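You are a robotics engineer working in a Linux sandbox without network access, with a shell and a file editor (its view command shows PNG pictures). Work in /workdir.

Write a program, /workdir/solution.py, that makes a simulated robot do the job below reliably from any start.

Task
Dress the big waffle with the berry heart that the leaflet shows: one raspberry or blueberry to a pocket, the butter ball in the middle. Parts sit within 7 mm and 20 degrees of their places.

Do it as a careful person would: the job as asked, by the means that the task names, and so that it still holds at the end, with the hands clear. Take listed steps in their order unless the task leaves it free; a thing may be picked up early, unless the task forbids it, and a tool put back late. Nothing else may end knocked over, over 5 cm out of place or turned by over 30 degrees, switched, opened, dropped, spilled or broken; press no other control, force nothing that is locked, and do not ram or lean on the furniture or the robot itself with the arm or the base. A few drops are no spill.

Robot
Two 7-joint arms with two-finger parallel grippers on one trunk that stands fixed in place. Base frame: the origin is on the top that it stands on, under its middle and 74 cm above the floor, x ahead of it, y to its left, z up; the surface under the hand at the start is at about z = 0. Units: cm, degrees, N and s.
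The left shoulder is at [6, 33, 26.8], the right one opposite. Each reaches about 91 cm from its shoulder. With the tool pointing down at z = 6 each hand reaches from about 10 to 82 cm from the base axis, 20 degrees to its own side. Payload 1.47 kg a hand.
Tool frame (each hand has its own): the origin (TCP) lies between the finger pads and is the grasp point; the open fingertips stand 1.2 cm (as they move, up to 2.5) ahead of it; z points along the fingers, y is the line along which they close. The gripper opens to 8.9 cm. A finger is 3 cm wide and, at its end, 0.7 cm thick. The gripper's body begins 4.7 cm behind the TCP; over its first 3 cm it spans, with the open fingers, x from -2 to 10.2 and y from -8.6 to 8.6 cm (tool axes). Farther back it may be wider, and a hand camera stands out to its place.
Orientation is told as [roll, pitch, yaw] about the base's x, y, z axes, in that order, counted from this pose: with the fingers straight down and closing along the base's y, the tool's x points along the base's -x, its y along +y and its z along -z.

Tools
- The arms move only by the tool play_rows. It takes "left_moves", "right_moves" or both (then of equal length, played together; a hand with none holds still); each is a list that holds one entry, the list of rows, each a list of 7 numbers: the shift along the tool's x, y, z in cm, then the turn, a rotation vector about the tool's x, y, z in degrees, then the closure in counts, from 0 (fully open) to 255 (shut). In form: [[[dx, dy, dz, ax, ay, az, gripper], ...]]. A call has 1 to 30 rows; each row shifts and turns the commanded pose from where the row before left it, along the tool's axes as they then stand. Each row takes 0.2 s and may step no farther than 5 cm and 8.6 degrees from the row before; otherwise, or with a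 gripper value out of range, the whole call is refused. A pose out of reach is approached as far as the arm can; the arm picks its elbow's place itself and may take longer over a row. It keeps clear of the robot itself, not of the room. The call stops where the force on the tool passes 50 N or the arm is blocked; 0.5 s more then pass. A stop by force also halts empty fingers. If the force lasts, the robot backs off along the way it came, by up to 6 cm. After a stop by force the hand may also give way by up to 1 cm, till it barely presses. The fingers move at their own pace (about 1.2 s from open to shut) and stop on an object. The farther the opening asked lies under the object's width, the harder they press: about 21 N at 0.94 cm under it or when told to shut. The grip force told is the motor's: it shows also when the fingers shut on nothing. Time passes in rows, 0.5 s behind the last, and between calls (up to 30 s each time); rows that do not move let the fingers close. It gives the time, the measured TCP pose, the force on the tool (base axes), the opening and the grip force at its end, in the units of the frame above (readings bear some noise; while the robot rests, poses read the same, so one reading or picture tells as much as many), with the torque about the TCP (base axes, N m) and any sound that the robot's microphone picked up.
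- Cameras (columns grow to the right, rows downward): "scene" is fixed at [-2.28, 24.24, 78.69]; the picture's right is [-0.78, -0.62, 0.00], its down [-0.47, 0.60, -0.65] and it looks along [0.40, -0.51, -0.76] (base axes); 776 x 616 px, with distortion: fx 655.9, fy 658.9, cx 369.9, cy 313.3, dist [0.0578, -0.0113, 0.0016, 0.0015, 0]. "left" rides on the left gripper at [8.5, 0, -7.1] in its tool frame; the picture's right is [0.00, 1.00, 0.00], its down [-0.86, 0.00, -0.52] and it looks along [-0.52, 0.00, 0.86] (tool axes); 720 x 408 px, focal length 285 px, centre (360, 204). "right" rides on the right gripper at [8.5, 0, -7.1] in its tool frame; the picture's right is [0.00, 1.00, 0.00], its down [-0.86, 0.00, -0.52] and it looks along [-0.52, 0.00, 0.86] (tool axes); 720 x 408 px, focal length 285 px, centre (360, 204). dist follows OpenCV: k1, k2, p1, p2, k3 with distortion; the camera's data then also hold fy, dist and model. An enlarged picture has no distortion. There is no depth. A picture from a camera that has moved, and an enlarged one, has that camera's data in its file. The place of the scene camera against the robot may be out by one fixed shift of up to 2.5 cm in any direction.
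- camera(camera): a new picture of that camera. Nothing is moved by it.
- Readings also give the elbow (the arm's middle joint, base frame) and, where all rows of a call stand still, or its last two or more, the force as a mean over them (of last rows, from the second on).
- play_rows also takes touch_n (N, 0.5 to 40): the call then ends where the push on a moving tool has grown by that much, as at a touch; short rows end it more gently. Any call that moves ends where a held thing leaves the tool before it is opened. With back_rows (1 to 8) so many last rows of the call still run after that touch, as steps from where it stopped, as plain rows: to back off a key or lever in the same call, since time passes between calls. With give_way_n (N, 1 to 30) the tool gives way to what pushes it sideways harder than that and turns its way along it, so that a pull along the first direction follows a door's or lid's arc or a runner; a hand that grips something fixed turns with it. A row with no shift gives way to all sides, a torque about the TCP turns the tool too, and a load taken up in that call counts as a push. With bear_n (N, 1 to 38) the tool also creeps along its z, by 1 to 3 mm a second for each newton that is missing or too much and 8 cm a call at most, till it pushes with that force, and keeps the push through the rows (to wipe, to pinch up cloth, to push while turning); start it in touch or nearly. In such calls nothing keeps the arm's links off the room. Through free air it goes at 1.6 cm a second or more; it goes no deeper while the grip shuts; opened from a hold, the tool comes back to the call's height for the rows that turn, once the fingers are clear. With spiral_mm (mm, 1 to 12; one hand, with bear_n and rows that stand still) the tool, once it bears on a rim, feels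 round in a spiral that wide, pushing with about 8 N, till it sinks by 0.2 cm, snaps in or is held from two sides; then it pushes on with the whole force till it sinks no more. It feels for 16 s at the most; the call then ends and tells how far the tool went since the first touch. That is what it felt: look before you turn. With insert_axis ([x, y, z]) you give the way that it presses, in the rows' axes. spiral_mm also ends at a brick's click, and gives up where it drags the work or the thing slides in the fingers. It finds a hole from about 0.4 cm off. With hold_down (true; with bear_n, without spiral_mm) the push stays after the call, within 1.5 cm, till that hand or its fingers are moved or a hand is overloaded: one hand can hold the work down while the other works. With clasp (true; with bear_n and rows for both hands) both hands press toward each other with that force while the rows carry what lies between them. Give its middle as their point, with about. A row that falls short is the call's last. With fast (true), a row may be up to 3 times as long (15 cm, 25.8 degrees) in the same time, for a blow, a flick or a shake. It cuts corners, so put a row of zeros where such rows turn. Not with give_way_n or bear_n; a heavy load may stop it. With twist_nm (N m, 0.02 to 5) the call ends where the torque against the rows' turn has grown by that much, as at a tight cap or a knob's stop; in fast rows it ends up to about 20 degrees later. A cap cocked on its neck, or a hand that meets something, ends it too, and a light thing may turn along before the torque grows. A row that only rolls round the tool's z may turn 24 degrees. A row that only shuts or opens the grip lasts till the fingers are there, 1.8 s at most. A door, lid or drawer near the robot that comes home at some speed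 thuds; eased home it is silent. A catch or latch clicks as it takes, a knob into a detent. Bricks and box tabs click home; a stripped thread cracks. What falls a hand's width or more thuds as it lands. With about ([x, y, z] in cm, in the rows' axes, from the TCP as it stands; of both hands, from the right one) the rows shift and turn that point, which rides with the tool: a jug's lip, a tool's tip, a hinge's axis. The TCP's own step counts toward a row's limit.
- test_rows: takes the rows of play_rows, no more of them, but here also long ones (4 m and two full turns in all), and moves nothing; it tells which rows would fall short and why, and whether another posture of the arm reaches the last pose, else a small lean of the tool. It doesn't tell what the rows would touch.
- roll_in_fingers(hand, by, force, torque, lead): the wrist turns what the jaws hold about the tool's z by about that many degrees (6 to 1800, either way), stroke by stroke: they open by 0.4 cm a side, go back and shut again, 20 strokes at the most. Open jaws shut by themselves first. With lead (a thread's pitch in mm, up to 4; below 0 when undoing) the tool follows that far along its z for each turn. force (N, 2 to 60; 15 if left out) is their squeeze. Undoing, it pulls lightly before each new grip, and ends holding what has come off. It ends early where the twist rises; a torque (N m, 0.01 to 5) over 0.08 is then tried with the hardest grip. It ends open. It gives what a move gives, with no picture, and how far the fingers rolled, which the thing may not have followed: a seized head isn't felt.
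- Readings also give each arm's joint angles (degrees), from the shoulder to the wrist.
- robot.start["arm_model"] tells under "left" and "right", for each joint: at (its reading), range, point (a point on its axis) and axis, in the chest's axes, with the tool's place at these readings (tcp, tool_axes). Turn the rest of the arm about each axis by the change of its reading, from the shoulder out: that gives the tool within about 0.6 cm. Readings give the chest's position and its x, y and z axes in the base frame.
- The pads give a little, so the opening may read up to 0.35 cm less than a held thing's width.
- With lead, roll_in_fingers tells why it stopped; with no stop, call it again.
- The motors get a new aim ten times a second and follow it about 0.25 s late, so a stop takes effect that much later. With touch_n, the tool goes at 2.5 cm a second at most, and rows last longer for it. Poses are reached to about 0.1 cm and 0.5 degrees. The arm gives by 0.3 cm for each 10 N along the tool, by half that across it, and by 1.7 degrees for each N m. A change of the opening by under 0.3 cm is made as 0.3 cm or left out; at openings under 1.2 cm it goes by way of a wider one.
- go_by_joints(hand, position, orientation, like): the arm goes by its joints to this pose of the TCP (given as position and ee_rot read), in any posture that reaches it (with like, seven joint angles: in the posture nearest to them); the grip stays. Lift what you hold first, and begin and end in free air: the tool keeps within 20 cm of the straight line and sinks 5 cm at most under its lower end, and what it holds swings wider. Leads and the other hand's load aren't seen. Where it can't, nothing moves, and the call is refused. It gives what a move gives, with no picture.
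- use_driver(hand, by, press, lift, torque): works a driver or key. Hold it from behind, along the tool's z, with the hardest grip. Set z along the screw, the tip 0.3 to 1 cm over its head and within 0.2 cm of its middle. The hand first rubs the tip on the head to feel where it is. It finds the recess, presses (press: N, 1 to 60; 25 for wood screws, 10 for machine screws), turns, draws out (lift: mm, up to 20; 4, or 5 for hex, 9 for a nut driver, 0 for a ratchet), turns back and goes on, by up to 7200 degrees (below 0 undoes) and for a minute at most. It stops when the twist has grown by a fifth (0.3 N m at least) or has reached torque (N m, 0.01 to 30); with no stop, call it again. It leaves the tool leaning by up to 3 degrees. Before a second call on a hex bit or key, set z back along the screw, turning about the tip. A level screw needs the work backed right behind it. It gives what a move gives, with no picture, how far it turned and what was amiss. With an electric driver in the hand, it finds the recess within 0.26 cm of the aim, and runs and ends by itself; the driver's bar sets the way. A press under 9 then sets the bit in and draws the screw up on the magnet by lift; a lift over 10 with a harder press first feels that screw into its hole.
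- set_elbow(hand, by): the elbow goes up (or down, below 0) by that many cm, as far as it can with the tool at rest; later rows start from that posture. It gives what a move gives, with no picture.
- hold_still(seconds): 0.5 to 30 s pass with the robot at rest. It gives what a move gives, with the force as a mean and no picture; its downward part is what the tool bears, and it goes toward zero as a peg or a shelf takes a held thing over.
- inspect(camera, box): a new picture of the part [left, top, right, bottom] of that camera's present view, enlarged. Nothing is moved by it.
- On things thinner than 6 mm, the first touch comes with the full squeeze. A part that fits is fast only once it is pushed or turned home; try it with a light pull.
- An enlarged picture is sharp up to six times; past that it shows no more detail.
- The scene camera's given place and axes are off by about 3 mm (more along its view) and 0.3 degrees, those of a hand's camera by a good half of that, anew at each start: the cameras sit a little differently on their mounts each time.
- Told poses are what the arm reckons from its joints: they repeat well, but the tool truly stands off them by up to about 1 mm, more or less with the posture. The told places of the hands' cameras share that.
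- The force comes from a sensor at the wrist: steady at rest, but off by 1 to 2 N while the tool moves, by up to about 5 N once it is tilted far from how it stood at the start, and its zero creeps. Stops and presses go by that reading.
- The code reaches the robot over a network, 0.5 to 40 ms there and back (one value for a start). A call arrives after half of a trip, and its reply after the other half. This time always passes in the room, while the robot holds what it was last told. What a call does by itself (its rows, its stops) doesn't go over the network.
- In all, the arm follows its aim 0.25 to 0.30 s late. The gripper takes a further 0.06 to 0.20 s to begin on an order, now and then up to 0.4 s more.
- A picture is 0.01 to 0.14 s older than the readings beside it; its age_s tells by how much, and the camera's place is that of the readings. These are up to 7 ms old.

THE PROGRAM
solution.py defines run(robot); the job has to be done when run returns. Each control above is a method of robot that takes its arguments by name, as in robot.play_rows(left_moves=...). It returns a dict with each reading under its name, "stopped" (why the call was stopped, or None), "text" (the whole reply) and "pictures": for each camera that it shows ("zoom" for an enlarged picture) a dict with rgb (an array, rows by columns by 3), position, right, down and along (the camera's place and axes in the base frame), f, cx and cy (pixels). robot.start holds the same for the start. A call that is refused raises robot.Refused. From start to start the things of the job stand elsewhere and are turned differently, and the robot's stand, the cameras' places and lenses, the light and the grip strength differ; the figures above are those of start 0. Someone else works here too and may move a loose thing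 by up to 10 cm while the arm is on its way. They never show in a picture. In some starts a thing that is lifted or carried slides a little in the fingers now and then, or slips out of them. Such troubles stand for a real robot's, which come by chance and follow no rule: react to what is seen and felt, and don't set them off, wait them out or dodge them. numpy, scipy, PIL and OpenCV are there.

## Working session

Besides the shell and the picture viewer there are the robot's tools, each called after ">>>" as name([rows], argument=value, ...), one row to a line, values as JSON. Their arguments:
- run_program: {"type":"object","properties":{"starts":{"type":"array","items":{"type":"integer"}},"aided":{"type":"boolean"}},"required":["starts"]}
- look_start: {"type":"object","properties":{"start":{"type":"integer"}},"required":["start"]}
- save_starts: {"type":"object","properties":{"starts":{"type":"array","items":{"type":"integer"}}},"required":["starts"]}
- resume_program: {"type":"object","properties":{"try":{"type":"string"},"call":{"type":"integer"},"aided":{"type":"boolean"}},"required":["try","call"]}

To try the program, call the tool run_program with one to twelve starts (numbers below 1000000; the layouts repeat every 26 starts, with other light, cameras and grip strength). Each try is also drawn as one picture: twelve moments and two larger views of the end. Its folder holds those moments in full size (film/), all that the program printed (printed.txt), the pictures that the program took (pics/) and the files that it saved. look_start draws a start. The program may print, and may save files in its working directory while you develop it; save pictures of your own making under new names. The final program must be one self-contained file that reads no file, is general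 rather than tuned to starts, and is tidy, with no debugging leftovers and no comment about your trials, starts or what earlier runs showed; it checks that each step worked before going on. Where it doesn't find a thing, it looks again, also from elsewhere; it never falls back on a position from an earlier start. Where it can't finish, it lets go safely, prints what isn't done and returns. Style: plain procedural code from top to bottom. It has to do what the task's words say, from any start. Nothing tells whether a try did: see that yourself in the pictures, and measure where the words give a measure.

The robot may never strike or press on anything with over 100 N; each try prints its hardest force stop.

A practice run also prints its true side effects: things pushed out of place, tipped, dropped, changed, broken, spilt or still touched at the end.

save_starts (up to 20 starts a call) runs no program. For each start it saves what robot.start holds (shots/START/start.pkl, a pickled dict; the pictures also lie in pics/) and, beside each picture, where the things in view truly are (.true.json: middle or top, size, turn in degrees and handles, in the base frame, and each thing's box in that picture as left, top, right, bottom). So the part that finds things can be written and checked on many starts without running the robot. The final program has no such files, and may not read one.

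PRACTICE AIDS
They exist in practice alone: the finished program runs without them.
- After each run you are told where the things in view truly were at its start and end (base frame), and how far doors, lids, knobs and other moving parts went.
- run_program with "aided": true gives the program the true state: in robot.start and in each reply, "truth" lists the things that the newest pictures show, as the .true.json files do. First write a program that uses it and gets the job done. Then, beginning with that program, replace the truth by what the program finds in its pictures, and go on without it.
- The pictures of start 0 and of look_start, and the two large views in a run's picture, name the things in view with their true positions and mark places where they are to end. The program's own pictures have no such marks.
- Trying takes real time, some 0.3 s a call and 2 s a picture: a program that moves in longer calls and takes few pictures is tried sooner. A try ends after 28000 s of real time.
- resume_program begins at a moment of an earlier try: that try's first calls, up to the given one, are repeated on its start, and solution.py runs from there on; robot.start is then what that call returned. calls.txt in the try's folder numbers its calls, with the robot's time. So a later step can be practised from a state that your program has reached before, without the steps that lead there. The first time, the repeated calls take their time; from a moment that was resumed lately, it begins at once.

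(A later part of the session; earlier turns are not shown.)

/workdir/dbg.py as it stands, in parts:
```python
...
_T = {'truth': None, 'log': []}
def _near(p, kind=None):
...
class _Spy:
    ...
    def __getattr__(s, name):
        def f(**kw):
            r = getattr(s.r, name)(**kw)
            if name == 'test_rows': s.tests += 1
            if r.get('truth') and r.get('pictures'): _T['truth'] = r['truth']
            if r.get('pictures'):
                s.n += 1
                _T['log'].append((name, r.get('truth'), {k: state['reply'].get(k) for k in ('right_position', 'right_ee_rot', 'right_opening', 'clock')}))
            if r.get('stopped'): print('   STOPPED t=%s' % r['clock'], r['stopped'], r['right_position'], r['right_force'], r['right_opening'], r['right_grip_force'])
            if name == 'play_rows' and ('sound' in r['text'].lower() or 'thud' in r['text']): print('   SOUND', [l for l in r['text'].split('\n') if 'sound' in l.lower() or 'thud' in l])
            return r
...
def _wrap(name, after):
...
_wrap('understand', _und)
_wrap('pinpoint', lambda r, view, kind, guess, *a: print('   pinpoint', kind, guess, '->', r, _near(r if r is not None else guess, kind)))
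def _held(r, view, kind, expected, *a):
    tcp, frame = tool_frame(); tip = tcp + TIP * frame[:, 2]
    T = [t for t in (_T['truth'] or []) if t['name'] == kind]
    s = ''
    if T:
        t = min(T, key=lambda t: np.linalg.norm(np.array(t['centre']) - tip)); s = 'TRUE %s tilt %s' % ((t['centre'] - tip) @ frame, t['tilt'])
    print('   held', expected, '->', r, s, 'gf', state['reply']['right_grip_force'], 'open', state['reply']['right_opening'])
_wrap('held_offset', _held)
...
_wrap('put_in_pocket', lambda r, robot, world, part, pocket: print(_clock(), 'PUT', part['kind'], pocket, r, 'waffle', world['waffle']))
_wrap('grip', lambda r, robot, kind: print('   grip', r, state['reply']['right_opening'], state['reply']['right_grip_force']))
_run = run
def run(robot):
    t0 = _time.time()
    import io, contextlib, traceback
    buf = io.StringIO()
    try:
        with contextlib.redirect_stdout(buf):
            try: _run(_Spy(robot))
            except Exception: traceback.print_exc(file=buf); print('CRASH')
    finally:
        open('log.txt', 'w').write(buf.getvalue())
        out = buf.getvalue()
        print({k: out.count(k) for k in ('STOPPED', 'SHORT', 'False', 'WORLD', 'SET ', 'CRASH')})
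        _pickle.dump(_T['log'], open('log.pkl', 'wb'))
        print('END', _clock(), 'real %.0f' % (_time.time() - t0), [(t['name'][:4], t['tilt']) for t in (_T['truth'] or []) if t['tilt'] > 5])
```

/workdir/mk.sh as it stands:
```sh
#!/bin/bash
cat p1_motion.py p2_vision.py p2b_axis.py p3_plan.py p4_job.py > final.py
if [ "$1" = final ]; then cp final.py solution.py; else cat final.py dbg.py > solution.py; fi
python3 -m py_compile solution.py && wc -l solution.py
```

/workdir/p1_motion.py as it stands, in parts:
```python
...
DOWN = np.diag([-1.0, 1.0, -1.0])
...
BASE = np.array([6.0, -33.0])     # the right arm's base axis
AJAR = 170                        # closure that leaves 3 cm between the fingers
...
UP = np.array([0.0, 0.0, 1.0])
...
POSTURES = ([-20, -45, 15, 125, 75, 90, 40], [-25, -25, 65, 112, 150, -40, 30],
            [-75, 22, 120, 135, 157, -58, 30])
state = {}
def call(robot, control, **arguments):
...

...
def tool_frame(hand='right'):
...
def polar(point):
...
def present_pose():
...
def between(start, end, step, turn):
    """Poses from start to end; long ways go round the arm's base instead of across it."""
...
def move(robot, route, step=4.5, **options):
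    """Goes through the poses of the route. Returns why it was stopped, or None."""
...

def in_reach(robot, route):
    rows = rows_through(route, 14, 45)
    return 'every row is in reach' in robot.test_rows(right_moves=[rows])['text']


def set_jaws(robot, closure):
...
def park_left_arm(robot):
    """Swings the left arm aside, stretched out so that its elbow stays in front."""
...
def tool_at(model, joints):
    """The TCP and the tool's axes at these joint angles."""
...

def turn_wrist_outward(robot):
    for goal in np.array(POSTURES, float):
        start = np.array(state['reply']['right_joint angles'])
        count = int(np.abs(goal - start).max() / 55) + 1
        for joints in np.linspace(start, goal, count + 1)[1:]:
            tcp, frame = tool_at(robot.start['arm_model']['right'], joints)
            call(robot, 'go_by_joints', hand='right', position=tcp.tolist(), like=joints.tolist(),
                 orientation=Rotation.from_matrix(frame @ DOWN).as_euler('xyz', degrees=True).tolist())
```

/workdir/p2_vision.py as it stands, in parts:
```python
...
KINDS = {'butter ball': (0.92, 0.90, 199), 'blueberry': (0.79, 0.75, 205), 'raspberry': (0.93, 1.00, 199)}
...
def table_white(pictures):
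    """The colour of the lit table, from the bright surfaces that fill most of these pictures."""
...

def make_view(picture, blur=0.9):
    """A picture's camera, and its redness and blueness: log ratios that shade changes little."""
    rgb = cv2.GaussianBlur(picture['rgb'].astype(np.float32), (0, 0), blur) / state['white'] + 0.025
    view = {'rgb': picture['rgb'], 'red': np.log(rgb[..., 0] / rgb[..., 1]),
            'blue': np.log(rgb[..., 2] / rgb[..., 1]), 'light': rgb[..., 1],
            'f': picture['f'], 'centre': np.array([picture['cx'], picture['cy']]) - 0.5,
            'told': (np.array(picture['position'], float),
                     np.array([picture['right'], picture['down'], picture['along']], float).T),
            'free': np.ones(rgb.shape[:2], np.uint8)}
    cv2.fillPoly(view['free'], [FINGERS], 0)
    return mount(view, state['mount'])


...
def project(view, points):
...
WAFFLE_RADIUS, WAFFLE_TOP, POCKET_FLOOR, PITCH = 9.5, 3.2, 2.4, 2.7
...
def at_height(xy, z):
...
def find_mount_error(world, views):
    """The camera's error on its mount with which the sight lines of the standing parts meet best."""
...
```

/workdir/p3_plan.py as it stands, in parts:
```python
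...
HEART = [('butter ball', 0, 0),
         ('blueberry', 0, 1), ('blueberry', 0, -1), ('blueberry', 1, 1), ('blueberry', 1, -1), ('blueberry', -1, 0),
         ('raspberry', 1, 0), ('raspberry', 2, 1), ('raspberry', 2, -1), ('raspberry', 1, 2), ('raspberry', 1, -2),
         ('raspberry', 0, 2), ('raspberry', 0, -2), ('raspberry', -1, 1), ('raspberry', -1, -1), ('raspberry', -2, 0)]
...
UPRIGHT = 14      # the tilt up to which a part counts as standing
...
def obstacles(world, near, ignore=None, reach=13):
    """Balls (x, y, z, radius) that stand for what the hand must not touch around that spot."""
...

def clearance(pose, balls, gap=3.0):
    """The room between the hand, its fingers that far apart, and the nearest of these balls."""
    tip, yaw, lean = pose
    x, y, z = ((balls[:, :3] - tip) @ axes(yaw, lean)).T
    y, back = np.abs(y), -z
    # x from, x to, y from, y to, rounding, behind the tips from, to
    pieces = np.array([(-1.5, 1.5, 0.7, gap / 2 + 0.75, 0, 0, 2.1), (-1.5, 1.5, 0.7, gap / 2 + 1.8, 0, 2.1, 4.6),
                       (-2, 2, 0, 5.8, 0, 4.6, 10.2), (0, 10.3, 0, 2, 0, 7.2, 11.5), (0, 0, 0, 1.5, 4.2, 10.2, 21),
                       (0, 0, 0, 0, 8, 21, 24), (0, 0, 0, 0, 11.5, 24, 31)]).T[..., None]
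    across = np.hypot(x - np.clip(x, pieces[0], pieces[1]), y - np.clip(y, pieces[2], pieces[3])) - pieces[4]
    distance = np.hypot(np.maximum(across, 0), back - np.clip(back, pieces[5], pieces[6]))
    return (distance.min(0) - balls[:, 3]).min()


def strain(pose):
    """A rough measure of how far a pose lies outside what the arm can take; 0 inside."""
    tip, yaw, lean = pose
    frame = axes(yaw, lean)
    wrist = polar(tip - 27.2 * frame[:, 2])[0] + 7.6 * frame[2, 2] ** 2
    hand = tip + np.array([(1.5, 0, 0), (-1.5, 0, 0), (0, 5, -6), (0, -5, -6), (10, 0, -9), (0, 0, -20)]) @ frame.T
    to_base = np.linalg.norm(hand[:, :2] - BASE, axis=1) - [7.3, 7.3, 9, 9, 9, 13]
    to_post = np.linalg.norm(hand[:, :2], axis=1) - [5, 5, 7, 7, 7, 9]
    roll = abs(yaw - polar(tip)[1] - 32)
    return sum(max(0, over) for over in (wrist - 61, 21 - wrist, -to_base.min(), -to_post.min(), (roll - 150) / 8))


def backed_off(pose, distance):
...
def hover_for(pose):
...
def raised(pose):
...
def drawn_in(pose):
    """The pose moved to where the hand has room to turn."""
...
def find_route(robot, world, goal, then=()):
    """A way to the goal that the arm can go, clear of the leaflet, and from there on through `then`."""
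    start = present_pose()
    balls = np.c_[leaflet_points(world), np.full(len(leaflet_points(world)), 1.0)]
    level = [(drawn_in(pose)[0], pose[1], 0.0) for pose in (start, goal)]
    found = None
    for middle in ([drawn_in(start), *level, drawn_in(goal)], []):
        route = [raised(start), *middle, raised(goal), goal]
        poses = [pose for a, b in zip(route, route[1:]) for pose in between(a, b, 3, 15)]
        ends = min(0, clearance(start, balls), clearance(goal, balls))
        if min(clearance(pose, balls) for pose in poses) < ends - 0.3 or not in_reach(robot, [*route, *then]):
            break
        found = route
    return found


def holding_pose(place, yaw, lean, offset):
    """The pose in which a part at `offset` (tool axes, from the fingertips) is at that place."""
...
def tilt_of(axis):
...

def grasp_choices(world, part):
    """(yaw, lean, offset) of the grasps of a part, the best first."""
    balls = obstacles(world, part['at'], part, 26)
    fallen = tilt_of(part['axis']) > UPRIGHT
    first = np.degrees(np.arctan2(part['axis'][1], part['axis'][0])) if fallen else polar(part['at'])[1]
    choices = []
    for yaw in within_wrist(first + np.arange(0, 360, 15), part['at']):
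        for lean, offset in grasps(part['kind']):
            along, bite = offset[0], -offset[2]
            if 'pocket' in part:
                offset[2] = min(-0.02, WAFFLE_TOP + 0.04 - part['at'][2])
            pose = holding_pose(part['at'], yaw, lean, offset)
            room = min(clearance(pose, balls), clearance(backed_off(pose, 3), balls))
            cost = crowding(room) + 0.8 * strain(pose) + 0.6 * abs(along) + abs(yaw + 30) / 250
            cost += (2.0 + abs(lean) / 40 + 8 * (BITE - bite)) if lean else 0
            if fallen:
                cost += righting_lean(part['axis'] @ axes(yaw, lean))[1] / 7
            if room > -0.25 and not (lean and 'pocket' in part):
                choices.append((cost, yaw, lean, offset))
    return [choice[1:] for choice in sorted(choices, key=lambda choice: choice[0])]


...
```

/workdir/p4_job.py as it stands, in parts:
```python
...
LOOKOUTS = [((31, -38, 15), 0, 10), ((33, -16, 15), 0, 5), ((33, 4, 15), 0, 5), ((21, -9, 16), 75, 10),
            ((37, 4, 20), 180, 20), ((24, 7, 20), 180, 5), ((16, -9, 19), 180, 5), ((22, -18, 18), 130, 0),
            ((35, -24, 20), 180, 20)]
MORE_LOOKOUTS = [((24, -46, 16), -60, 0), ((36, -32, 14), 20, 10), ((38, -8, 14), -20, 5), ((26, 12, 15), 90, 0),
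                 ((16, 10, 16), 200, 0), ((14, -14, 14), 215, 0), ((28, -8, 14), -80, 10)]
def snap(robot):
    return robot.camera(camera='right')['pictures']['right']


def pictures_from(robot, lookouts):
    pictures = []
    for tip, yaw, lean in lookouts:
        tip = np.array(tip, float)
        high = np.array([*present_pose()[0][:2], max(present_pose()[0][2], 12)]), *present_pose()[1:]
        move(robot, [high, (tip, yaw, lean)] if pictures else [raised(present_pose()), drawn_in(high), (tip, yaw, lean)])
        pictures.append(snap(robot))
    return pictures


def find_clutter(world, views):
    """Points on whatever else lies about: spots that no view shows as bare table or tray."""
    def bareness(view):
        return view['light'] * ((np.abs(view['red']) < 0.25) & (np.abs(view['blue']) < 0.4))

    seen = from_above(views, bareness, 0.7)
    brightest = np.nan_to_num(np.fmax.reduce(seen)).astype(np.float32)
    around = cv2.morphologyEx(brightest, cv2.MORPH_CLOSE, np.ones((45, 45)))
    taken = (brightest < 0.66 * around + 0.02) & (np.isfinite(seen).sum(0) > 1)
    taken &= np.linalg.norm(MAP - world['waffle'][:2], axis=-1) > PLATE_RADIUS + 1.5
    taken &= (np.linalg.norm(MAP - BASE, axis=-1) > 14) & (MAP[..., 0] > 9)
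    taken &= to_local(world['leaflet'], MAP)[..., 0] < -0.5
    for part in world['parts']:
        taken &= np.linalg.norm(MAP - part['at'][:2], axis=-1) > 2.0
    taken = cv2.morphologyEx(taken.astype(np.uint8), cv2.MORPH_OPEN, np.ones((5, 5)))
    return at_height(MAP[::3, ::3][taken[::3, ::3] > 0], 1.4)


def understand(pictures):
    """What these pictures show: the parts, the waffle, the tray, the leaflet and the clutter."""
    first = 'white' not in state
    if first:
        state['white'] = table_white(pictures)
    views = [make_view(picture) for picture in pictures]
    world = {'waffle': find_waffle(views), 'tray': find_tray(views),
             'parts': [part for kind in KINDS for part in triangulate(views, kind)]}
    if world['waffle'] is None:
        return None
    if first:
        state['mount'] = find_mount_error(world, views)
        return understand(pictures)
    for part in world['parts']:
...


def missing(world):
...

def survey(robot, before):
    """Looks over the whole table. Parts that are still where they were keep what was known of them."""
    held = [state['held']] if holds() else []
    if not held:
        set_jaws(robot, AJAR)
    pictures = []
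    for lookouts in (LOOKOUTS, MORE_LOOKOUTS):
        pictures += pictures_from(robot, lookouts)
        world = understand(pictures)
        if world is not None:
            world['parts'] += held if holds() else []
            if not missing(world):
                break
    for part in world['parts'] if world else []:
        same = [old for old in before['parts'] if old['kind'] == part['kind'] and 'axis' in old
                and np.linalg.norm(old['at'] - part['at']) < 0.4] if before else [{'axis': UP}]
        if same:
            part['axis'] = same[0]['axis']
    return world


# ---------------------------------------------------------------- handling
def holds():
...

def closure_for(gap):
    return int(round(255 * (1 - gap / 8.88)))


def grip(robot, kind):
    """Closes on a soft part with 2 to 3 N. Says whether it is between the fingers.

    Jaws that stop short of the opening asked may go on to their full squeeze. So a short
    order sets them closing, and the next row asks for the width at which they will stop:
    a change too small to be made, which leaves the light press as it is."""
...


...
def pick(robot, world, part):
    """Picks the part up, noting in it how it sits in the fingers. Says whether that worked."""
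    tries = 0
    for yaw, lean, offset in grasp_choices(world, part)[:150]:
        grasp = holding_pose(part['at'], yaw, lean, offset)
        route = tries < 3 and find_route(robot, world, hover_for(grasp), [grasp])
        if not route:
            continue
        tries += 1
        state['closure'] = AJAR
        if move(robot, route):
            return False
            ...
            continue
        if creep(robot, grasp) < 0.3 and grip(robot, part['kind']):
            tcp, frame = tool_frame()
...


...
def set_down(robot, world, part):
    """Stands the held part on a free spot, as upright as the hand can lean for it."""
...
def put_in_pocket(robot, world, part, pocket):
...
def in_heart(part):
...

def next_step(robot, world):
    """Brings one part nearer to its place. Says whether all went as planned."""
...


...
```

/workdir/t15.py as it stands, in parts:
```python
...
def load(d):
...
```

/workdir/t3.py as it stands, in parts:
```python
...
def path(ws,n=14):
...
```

```bash
cd /workdir && ls runs/013_start0/pics | tr '\n' ' '; cat runs/013_start0/pics/$(ls runs/013_start0/pics | grep zoom.json | head -1); echo; grep -n "inspect" -B3 -A3 runs/013_start0/solution.py | head -50; cat runs/013_start0/printed.txt | cut -c1-200 | tail -30; cat mont.py
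```

```text
000_left.json 000_left.png 000_right.json 000_right.png 000_scene.json 000_scene.png 009_right.json 009_right.png 010_zoom.json 010_zoom.png 022_right.json 022_right.png 024_right.json 024_right.png 025_zoom.json 025_zoom.png 037_right.json 037_right.png 040_right.json 040_right.png 041_zoom.json 041_zoom.png 053_right.json 053_right.png 055_right.json 055_right.png 056_zoom.json 056_zoom.png 058_right.json 058_right.png 059_zoom.json 059_zoom.png 071_right.json 071_right.png 073_right.json 073_right.png 074_zoom.json 074_zoom.png 086_right.json 086_right.png 089_right.json 089_right.png 090_zoom.json 090_zoom.png 102_right.json 102_right.png 104_right.json 104_right.png 105_zoom.json 105_zoom.png 107_right.json 107_right.png 108_zoom.json 108_zoom.png 122_right.json 122_right.png 124_right.json 124_right.png 125_zoom.json 125_zoom.png 137_right.json 137_right.png 140_right.json 140_right.png 141_zoom.json 141_zoom.png 153_right.json 153_right.png 156_right.json 156_right.png 157_zoom.json 157_zoom.png 159_right.json 159_right.png 160_zoom.json 160_zoom.png 171_right.json 171_right.png 173_right.json 173_right.png 174_zoom.json 174_zoom.png 185_right.json 185_right.png 187_right.json 187_right.png 188_zoom.json 188_zoom.png 191_right.json 191_right.png 192_zoom.json 192_zoom.png 203_right.json 203_right.png 205_right.json 205_right.png 206_zoom.json 206_zoom.png 217_right.json 217_right.png 219_right.json 219_right.png 220_zoom.json 220_zoom.png {"position": [23.14, -24.34, 15.12], "right": [0.0009, 1.0, 0.0078], "down": [0.8571, -0.0047, 0.5151], "along": [0.5151, 0.0062, -0.8571], "f": 1711.2, "cx": 372.0, "cy": 342.0, "age_s": 0.054}
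112-    def zoom(pic,c):
113-        d=np.array(c)-pic['position']; z=d@np.array(pic['along'])
114-        u=pic['cx']+pic['f']*(d@np.array(pic['right']))/z; v=pic['cy']+pic['f']*(d@np.array(pic['down']))/z
115:        robot.inspect(camera='right',box=[int(u-60),int(v-34),int(u+60),int(v+34)])
116-    for p0,tests in (([30.2,-24.3],[(20,0.1),(35,0.1),(50,0.1)]),([41.4,-25.2],[(20,0.1),(35,0.1),(50,0.1)]),([50.1,-8.4],[(20,0.1),(35,0.1),(50,0.1)]),([16.9,-9],[(0,3),(0,7)]),([30.1,-15.8],[(0,3),(0,7)])):
117-        p=np.array(p0)
118-        for th,h in tests:
STOP stopped in row 1 (right hand): the arm was blocked (hand on something outside); the commanded pose is now the measured one
after 50 0.1 ('blueberry', [40.5, -23.3, 0.8], -64.0, 90, [0.0, 1.6])
before ('butter ball', [50.1, -8.4, 1.3], 136.0, 0, [0.4, 2.2])
grip 100.2 [49.26, -8.4, 3.55] [-0.1, 0.0, 0.1] F [-0.4, -0.2, 0.2] open 1.82 gf 3.8 J [11.8, 51.6, 32.1, 80.4, 150.0, -56.6, 50.7]
set 106.8 [24.03, -24.04, 3.42] [-0.2, 19.6, 0.0] F [-0.5, 0.0, 0.0] open 1.82 gf 3.3 J [-34.1, 34.0, 63.4, 140.1, 150.9, -46.1, 54.2]
after 20 0.1 ('butter ball', [23.6, -24.1, 0.9], 137.0, 0, [0.0, 1.8])
before ('butter ball', [23.6, -24.1, 0.9], 137.0, 0, [0.0, 1.8])
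grip 115.6 [22.7, -24.06, 3.18] [0.1, 0.0, 0.1] F [-0.2, 0.2, 0.0] open 1.82 gf 2.3 J [-56.2, 13.1, 95.5, 157.8, 150.0, -26.6, 66.6]
set 120.2 [24.59, -24.01, 3.32] [-0.2, 35.0, 0.1] F [-1.0, -0.1, 0.7] open 1.82 gf 2.5 J [-32.6, 53.5, 61.1, 127.7, 147.6, -62.6, 54.9]
after 35 0.1 ('butter ball', [24.9, -23.8, 0.9], 100.0, 90, [-0.4, 2.2])
before ('butter ball', [24.9, -23.8, 0.9], 100.0, 90, [-0.4, 2.2])
grip 130.2 [23.99, -23.8, 3.06] [-0.2, 0.2, 0.1] F [-0.2, 0.0, 0.1] open 1.88 gf 5.0 J [-47.5, 13.9, 85.8, 155.3, 148.5, -27.5, 66.6]
set 135.2 [25.19, -24.06, 3.12] [0.1, 50.1, 0.1] F [-0.5, 0.2, 0.2] open 1.88 gf 4.6 J [-28.1, 65.6, 54.9, 114.6, 151.8, -75.0, 49.2]
after 50 0.1 ('butter ball', [24.0, -24.1, 0.9], 68.0, 131, [-0.7, 2.4])
before ('raspberry', [16.9, -9.0, 1.0], 85.0, 0, [0.0, 2.0])
grip 146.2 [16.92, -8.98, 3.19] [-0.1, 0.1, 40.1] F [-0.2, 0.0, -0.1] open 1.72 gf 2.3 J [10.4, 22.3, 67.1, 143.9, 140.6, -33.6, 70.2]
set 148.9 [16.84, -8.93, 6.35] [-0.1, 0.1, 40.1] F [-0.1, 0.3, 0.0] open 1.72 gf 2.5 J [0.1, 19.2, 76.7, 142.1, 148.5, -37.8, 61.9]
after 0 3 ('raspberry', [17.1, -9.2, 1.0], 79.0, 0, [0.0, 2.0])
before ('raspberry', [17.1, -9.2, 1.0], 79.0, 0, [0.0, 2.0])
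grip 156.9 [17.04, -9.16, 3.24] [0.4, 0.0, 40.1] F [0.1, 0.5, 0.3] open 1.72 gf 2.0 J [9.1, 21.5, 67.3, 144.2, 142.0, -32.8, 67.9]
set 159.7 [17.07, -9.26, 10.26] [-0.1, 0.0, 39.7] F [-0.2, 0.2, -0.3] open 1.72 gf 2.3 J [-17.8, 16.7, 93.4, 140.3, 155.2, -43.5, 54.6]
after 0 7 ('raspberry', [15.5, -7.6, 0.9], -29.0, 87, [-0.1, 1.9])
before ('blueberry', [30.1, -15.8, 1.2], 19.0, 0, [0.4, 1.9])
grip 170.7 [30.04, -15.85, 3.38] [-0.2, 0.1, 40.2] F [-0.1, -0.1, -0.2] open 1.58 gf 3.3 J [-16.6, 28.5, 65.5, 138.0, 135.3, -38.4, 43.6]
set 173.3 [30.05, -15.81, 6.49] [-0.2, -0.1, 39.9] F [-0.4, 0.2, -0.2] open 1.58 gf 4.0 J [-23.7, 25.7, 72.6, 136.5, 141.5, -42.1, 37.8]
after 0 3 ('blueberry', [32.9, -17.6, 1.2], 118.0, 127, [0.1, 2.3])
before ('blueberry', [32.9, -17.6, 1.2], 118.0, 127, [0.1, 2.3])
grip 182.0 [33.0, -17.58, 3.6] [-0.2, 0.2, 40.2] F [1.6, -2.1, 5.9] open 1.65 gf 4.3 J [-20.7, 30.9, 64.2, 134.4, 134.6, -40.8, 37.2]
set 184.6 [32.88, -17.64, 10.44] [-0.3, -0.3, 40.3] F [-0.4, 0.3, -0.5] open 1.58 gf 3.9 J [-35.1, 25.1, 79.2, 131.5, 145.8, -48.6, 26.8]
after 0 7 ('blueberry', [33.3, -18.0, 1.2], 114.0, 127, [-0.2, 2.6])
import cv2,sys,numpy as np
def mont(files,out,cols,scale=1.0):
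    ims=[cv2.imread(f) if isinstance(f,str) else f for f in files]
    h=max(i.shape[0] for i in ims); w=max(i.shape[1] for i in ims)
    rows=(len(ims)+cols-1)//cols
    M=np.zeros((rows*h,cols*w,3),np.uint8)
    for k,i in enumerate(ims):
        M[k//cols*h:k//cols*h+i.shape[0],k%cols*w:k%cols*w+i.shape[1]]=i
    if scale!=1: M=cv2.resize(M,None,fx=scale,fy=scale,interpolation=cv2.INTER_AREA)
    cv2.imwrite(out,M)
if __name__=='__main__':
    mont(sys.argv[4:],sys.argv[1],int(sys.argv[2]),float(sys.argv[3]))
```

```bash
cd /workdir && mkdir -p bak && cp p1_motion.py p2_vision.py p3_plan.py p4_job.py dbg.py bak/ && python3 - <<'E'
import re
def sub(path, old, new, count=1):
    s = open(path).read()
    assert s.count(old) >= 1, (path, old)
    open(path, 'w').write(s.replace(old, new, count))

# --- rigid hand-eye model
sub('p2_vision.py', """def make_view(picture, blur=0.9):
    \"\"\"A picture's camera, and its redness and blueness: log ratios that shade changes little.\"\"\"
""", """def camera_on_tool(pictures):
    \"\"\"The camera's place and axes in the tool's frame, as a mean over what these pictures tell.\"\"\"
    told = np.mean([np.array([p['position'] - p['tool'][0], p['right'], p['down'], p['along']]) @ p['tool'][1]
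                    for p in pictures], axis=0)
    return told[0], told[1:].T


def make_view(picture, blur=0.9):
    \"\"\"A picture's camera, and its redness and blueness: log ratios that shade changes little.\"\"\"
    (tcp, frame), (place, camera_axes) = picture['tool'], state['camera']
""")
sub('p2_vision.py', """            'told': (np.array(picture['position'], float),
                     np.array([picture['right'], picture['down'], picture['along']], float).T),
            'free': np.ones(rgb.shape[:2], np.uint8)}""", """            'told': (tcp + frame @ place, frame @ camera_axes), 'free': np.ones(rgb.shape[:2], np.uint8)}""")
sub('p4_job.py', """    return robot.camera(camera='right')['pictures']['right']""",
 """    return dict(call(robot, 'camera', camera='right')['pictures']['right'], tool=tool_frame())""")
sub('p4_job.py', """    first = 'white' not in state
    if first:
        state['white'] = table_white(pictures)
""", """    first = 'calibrated' not in state
    if first:
        state.update(white=table_white(pictures), camera=camera_on_tool(pictures))
""")
sub('p4_job.py', """        state['mount'] = find_mount_error(world, views)
""", """        state.update(mount=find_mount_error(world, views), calibrated=True)
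""")

# --- strain, routes
sub('p3_plan.py', """    hand = tip + np.array([(1.5, 0, 0), (-1.5, 0, 0), (0, 5, -6), (0, -5, -6), (10, 0, -9), (0, 0, -20)]) @ frame.T
    to_base = np.linalg.norm(hand[:, :2] - BASE, axis=1) - [7.3, 7.3, 9, 9, 9, 13]
    to_post = np.linalg.norm(hand[:, :2], axis=1) - [5, 5, 7, 7, 7, 9]
    roll = abs(yaw - polar(tip)[1] - 32)
    return sum(max(0, over) for over in (wrist - 61, 21 - wrist, -to_base.min(), -to_post.min(), (roll - 150) / 8))""",
"""    corners = [(x, y, 0) for x in (-1.5, 1.5) for y in (-1.9, 1.9)]
    hand = tip + np.array([*corners, (0, 5, -6), (0, -5, -6), (10, 0, -9), (0, 0, -20)]) @ frame.T
    to_base = np.linalg.norm(hand[:, :2] - BASE, axis=1) - [7.6, 7.6, 7.6, 7.6, 9, 9, 9, 16]
    to_post = np.linalg.norm(hand[:, :2], axis=1) - [5, 5, 5, 5, 7, 7, 7, 9]
    roll = abs(yaw - polar(tip)[1] - 32)
    return sum(max(0, over) for over in (wrist - 61, 21 - wrist, -6 * to_base.min(), -to_post.min(), (roll - 150) / 8))""")
sub('p3_plan.py', """    found = None
    for middle in ([drawn_in(start), *level, drawn_in(goal)], []):
        route = [raised(start), *middle, raised(goal), goal]
        poses = [pose for a, b in zip(route, route[1:]) for pose in between(a, b, 3, 15)]
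        ends = min(0, clearance(start, balls), clearance(goal, balls))
        if min(clearance(pose, balls) for pose in poses) < ends - 0.3 or not in_reach(robot, [*route, *then]):
            break
        found = route
    return found""", """    least = min(0, clearance(start, balls), clearance(goal, balls)) - 0.3
    for middle in ([], [drawn_in(start), *level, drawn_in(goal)]):
        route = [raised(start), *middle, raised(goal), goal]
        poses = [pose for a, b in zip(route, route[1:]) for pose in between(a, b, 3, 15)]
        if all(clearance(pose, balls) > least for pose in poses) and in_reach(robot, [*route, *then]):
            return route
    return None""")
E
python3 - <<'E'
import json
from PIL import Image
print(Image.open('/workdir/runs/013_start0/pics/010_zoom.png').size)
E
python3 mont.py v/z13.png 6 0.4 runs/013_start0/pics/*zoom.png
```

```text
(720, 408)
```

View /workdir/v/z13.png

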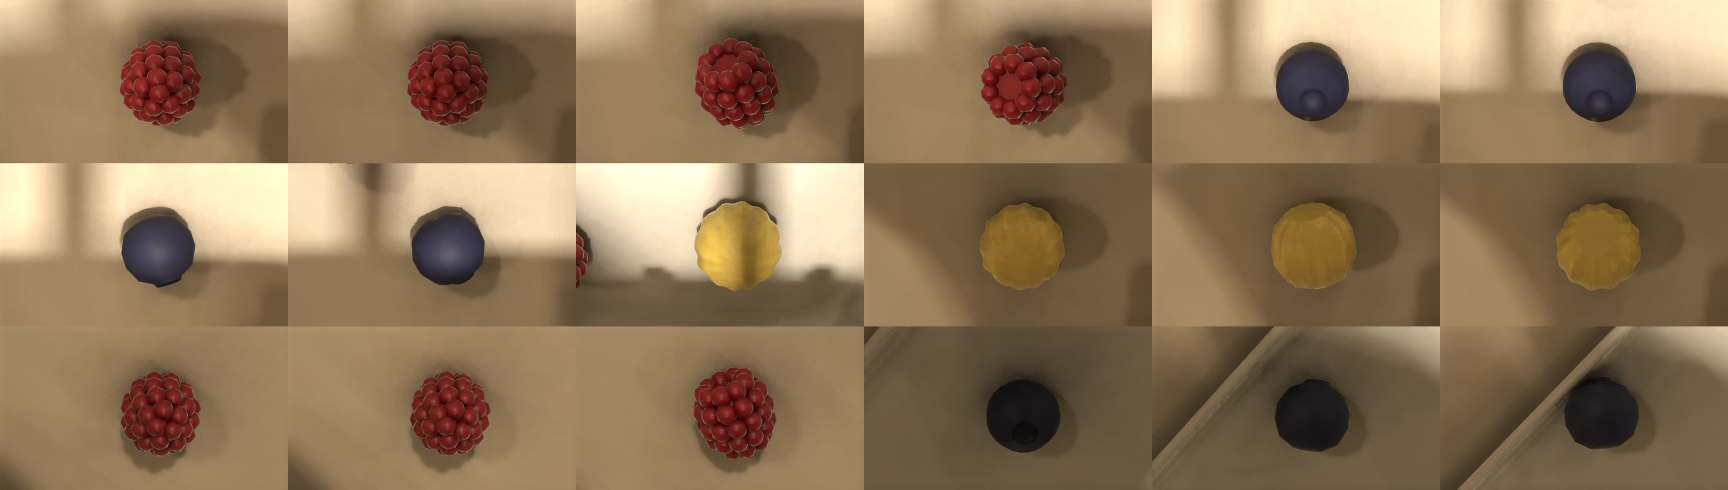

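```bash
cd /workdir && python3 - <<'E'
def sub(path, old, new, count=1):
    s = open(path).read()
    assert s.count(old) >= 1, (path, old)
    open(path, 'w').write(s.replace(old, new, count))

sub('p1_motion.py', """def turn_wrist_outward(robot):
    for goal in np.array(POSTURES, float):""", """def take_posture(robot, postures):
    for goal in np.array(postures, float):""")
sub('p1_motion.py', """def in_reach(robot, route):""", """def closure_for(gap):
    return int(round(255 * (1 - gap / 8.88)))


def gap_at(closure):
    return 8.88 * (1 - closure / 255)


def in_reach(robot, route):""")
sub('p4_job.py', """def closure_for(gap):
    return int(round(255 * (1 - gap / 8.88)))


""", "")

# approach gap
sub('p3_plan.py', """def grasp_choices(world, part):
    \"\"\"(yaw, lean, offset) of the grasps of a part, the best first.\"\"\"
    balls = obstacles(world, part['at'], part, 26)
""", """def grasp_choices(world, part):
    \"\"\"(yaw, lean, offset, closure on the way down) of the grasps of a part, the best first.\"\"\"
    balls = obstacles(world, part['at'], part, 26)
    narrow = KINDS[part['kind']][2] - 16
""")
sub('p3_plan.py', """            room = min(clearance(pose, balls), clearance(backed_off(pose, 3), balls))
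""", """            room, wide_room = (min(clearance(pose, balls, gap_at(closure)),
                                   clearance(backed_off(pose, 3), balls, gap_at(closure))) for closure in (narrow, AJAR))
""")
sub('p3_plan.py', """                choices.append((cost, yaw, lean, offset))""",
 """                choices.append((cost, yaw, lean, offset, AJAR if wide_room > min(room - 0.1, 0.45) else narrow))""")
sub('p3_plan.py', "def clearance(pose, balls, gap=3.0):", "def clearance(pose, balls, gap=2.5):")

sub('p4_job.py', """def grip(robot, kind):""", """def grip(robot, kind, opened):""")
sub('p4_job.py', """        set_jaws(robot, AJAR)
    return False""", """        set_jaws(robot, opened)
    return False""")
sub('p4_job.py', """    for yaw, lean, offset in grasp_choices(world, part)[:150]:
        grasp = holding_pose(part['at'], yaw, lean, offset)
        route = tries < 3 and find_route(robot, world, hover_for(grasp), [grasp])
        if not route:
            continue
        tries += 1
        state['closure'] = AJAR
        if move(robot, route):""", """    for yaw, lean, offset, opened in grasp_choices(world, part):
        grasp = holding_pose(part['at'], yaw, lean, offset)
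        state['closure'] = opened
        route = tries < 3 and find_route(robot, world, hover_for(grasp), [grasp])
        if not route:
            continue
        tries += 1
        if move(robot, route):""")
sub('p4_job.py', "grip(robot, part['kind']):", "grip(robot, part['kind'], opened):")

s = open('p4_job.py').read()
a = s.index('def pictures_from'); b = s.index('def find_clutter')
s = s[:a] + '''def draw_back(robot):
    """Lifts the hand to where it has room, and brings the arm back into its usual posture."""
    tip, yaw, lean = drawn_in(present_pose())
    move(robot, [raised(present_pose()), (tip, yaw, lean), (at_height(tip[:2], 18), yaw, 0.0)])
    try:
        take_posture(robot, POSTURES[-1:])
    except robot.Refused:
        pass


def pictures_from(robot, lookouts):
    pictures = []
    for tip, yaw, lean in lookouts:
        move(robot, [(np.array(tip, float), yaw, lean)])
        pictures.append(snap(robot))
    return pictures


''' + s[b:]
a = s.index('def survey'); b = s.index('# ---------------------------------------------------------------- handling')
s = s[:a] + '''def survey(robot, before):
    """Looks over the whole table. Parts that are still where they were keep what was known of them."""
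    if before is not None:
        draw_back(robot)
    if not holds():
        set_jaws(robot, AJAR)
    pictures = []
    for lookouts in (LOOKOUTS, MORE_LOOKOUTS):
        pictures += pictures_from(robot, lookouts)
        world = understand(pictures)
        if world is not None:
            world['parts'] += [state['held']] if holds() else []
            if not missing(world):
                break
    for part in world['parts'] if world else []:
        same = [old for old in before['parts'] if old['kind'] == part['kind']
                and np.linalg.norm(old['at'] - part['at']) < 0.4] if before else [{'axis': UP}]
        part.update({key: same[0][key] for key in ('axis', 'misses') if same and key in same[0]})
    return world


''' + s[b:]
a = s.index('def next_step')
s = s[:a] + '''def empty_pockets(world):
    filled = [part['pocket'] for part in world['parts'] if in_heart(part)]
    return [entry for entry in HEART if entry[1:] not in filled]


def next_part(world):
    """The part to take next: what lies astray on the waffle, then the kinds in the leaflet's order."""
    wanted = [entry[0] for entry in empty_pockets(world)]

    def rank(part):
        astray = np.linalg.norm(part['at'][:2] - world['waffle'][:2]) < WAFFLE_RADIUS
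        return (not astray, wanted.index(part['kind']), part.get('misses', 0), polar(part['at'])[0])

    loose = [part for part in world['parts'] if not in_heart(part) and part['kind'] in wanted]
    return min((part for part in loose if part.get('misses', 0) < 4), key=rank, default=None)


def next_step(robot, world):
    """Brings one part nearer to its place. Says whether all went as planned."""
    if not holds():
        part = next_part(world)
        if part is None:
            return False
        part.setdefault('axis', UP)
        if not pick(robot, world, part):
            part['misses'] = part.get('misses', 0) + 1
            return False
    part = state['held']
    pockets = [entry[1:] for entry in empty_pockets(world) if entry[0] == part['kind']]
    if pockets and tilt_of(DOWN @ part['axis_held']) < UPRIGHT / 2:
        return put_in_pocket(robot, world, part, pockets[0])
    return set_down(robot, world, part)


def run(robot):
    state.clear()
    state.update(reply=robot.start, closure=AJAR, mount=np.zeros(6))
    park_left_arm(robot)
    take_posture(robot, POSTURES)
    world = survey(robot, None) or survey(robot, None)
    if world is None:
        print('Not done: the waffle was not found, and nothing was moved.')
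        return
    fewest, idle = len(HEART), 0
    while empty_pockets(world) and idle < 10:
        for _ in range(3 * len(HEART)):
            if not empty_pockets(world) or not next_step(robot, world):
                break
        world = survey(robot, world) or world
        idle = 0 if len(empty_pockets(world)) < fewest else idle + 1
        fewest = min(fewest, len(empty_pockets(world)))
    if holds():
        set_down(robot, world, state['held'])
        draw_back(robot)
    for kind, away, left in empty_pockets(world):
        print(f'Not done: no {kind} sits in the pocket {away} ahead and {left} left of the middle.')
'''
open('p4_job.py', 'w').write(s)

sub('dbg.py', "_wrap('grip', lambda r, robot, kind: print('   grip', r,", "_wrap('grip', lambda r, robot, kind, opened: print('   grip', r, 'from', opened,")
sub('dbg.py', """_wrap('pinpoint', lambda r, view, kind, guess, *a: print('   pinpoint', kind, guess, '->', r, _near(r if r is not None else guess, kind)))""",
"""def _zoom(view, kind, at, tag):
    u, v = project(view, at)
    u, v = int(np.clip(u, 60, 660)), int(np.clip(v, 34, 374))
    z = _T['robot'].r.inspect(camera='right', box=[u - 60, v - 34, u + 60, v + 34])
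    p = dict(z['pictures']['zoom']); rgb = p.pop('rgb')
    _T['zooms'].append(dict(p, jpg=cv2.imencode('.png', rgb)[1], kind=kind, at=at, tag=tag, tool=tool_frame(), truth=_T['truth'], box=(u - 60, v - 34), white=state['white'], eye=view['eye'], axes=view['axes']))
def _pin(r, view, kind, guess, *a):
    print('   pinpoint', kind, guess, '->', r, _near(r if r is not None else guess, kind))
    if _ZOOM: _zoom(view, kind, guess if r is None else r, 'pin')
_ZOOM = True
_T['zooms'] = []
_wrap('pinpoint', _pin)""")
sub('dbg.py', """    print('   held', expected""", """    if _ZOOM: _zoom(view, kind, tip + frame @ expected, 'held')
    print('   held', expected""")
sub('dbg.py', "try: _run(_Spy(robot))", "try: _T['robot'] = _Spy(robot); _run(_T['robot'])")
sub('dbg.py', "        _pickle.dump(_T['log'], open('log.pkl', 'wb'))", "        _pickle.dump(_T['log'], open('log.pkl', 'wb')); _pickle.dump(_T['zooms'], open('zooms.pkl', 'wb'))\n        print([l for l in out.split('\\n') if 'Not done' in l])")
sub('dbg.py', "{k: state['reply'].get(k) for k in", "{k: r.get(k) for k in")
E
./mk.sh; python3 - <<'E'
import sys; sys.path.insert(0,'/workdir')
import pickle, numpy as np, final
s=pickle.load(open('/workdir/shots/0/start.pkl','rb')); final.state['reply']=s
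tcp,F=final.tool_at(s['arm_model']['right'],np.array(final.POSTURES[-1],float)); print(tcp,F.round(2))
E
df -h /workdir | tail -1; nproc
```

```text
1067 solution.py
[ 28.50328565 -19.86575119  18.3919178 ] [[-0.87 -0.49  0.01]
 [-0.49  0.87  0.  ]
 [-0.01 -0.   -1.  ]]
/dev/vda        252G  2.5G   79G   3% /
2
```

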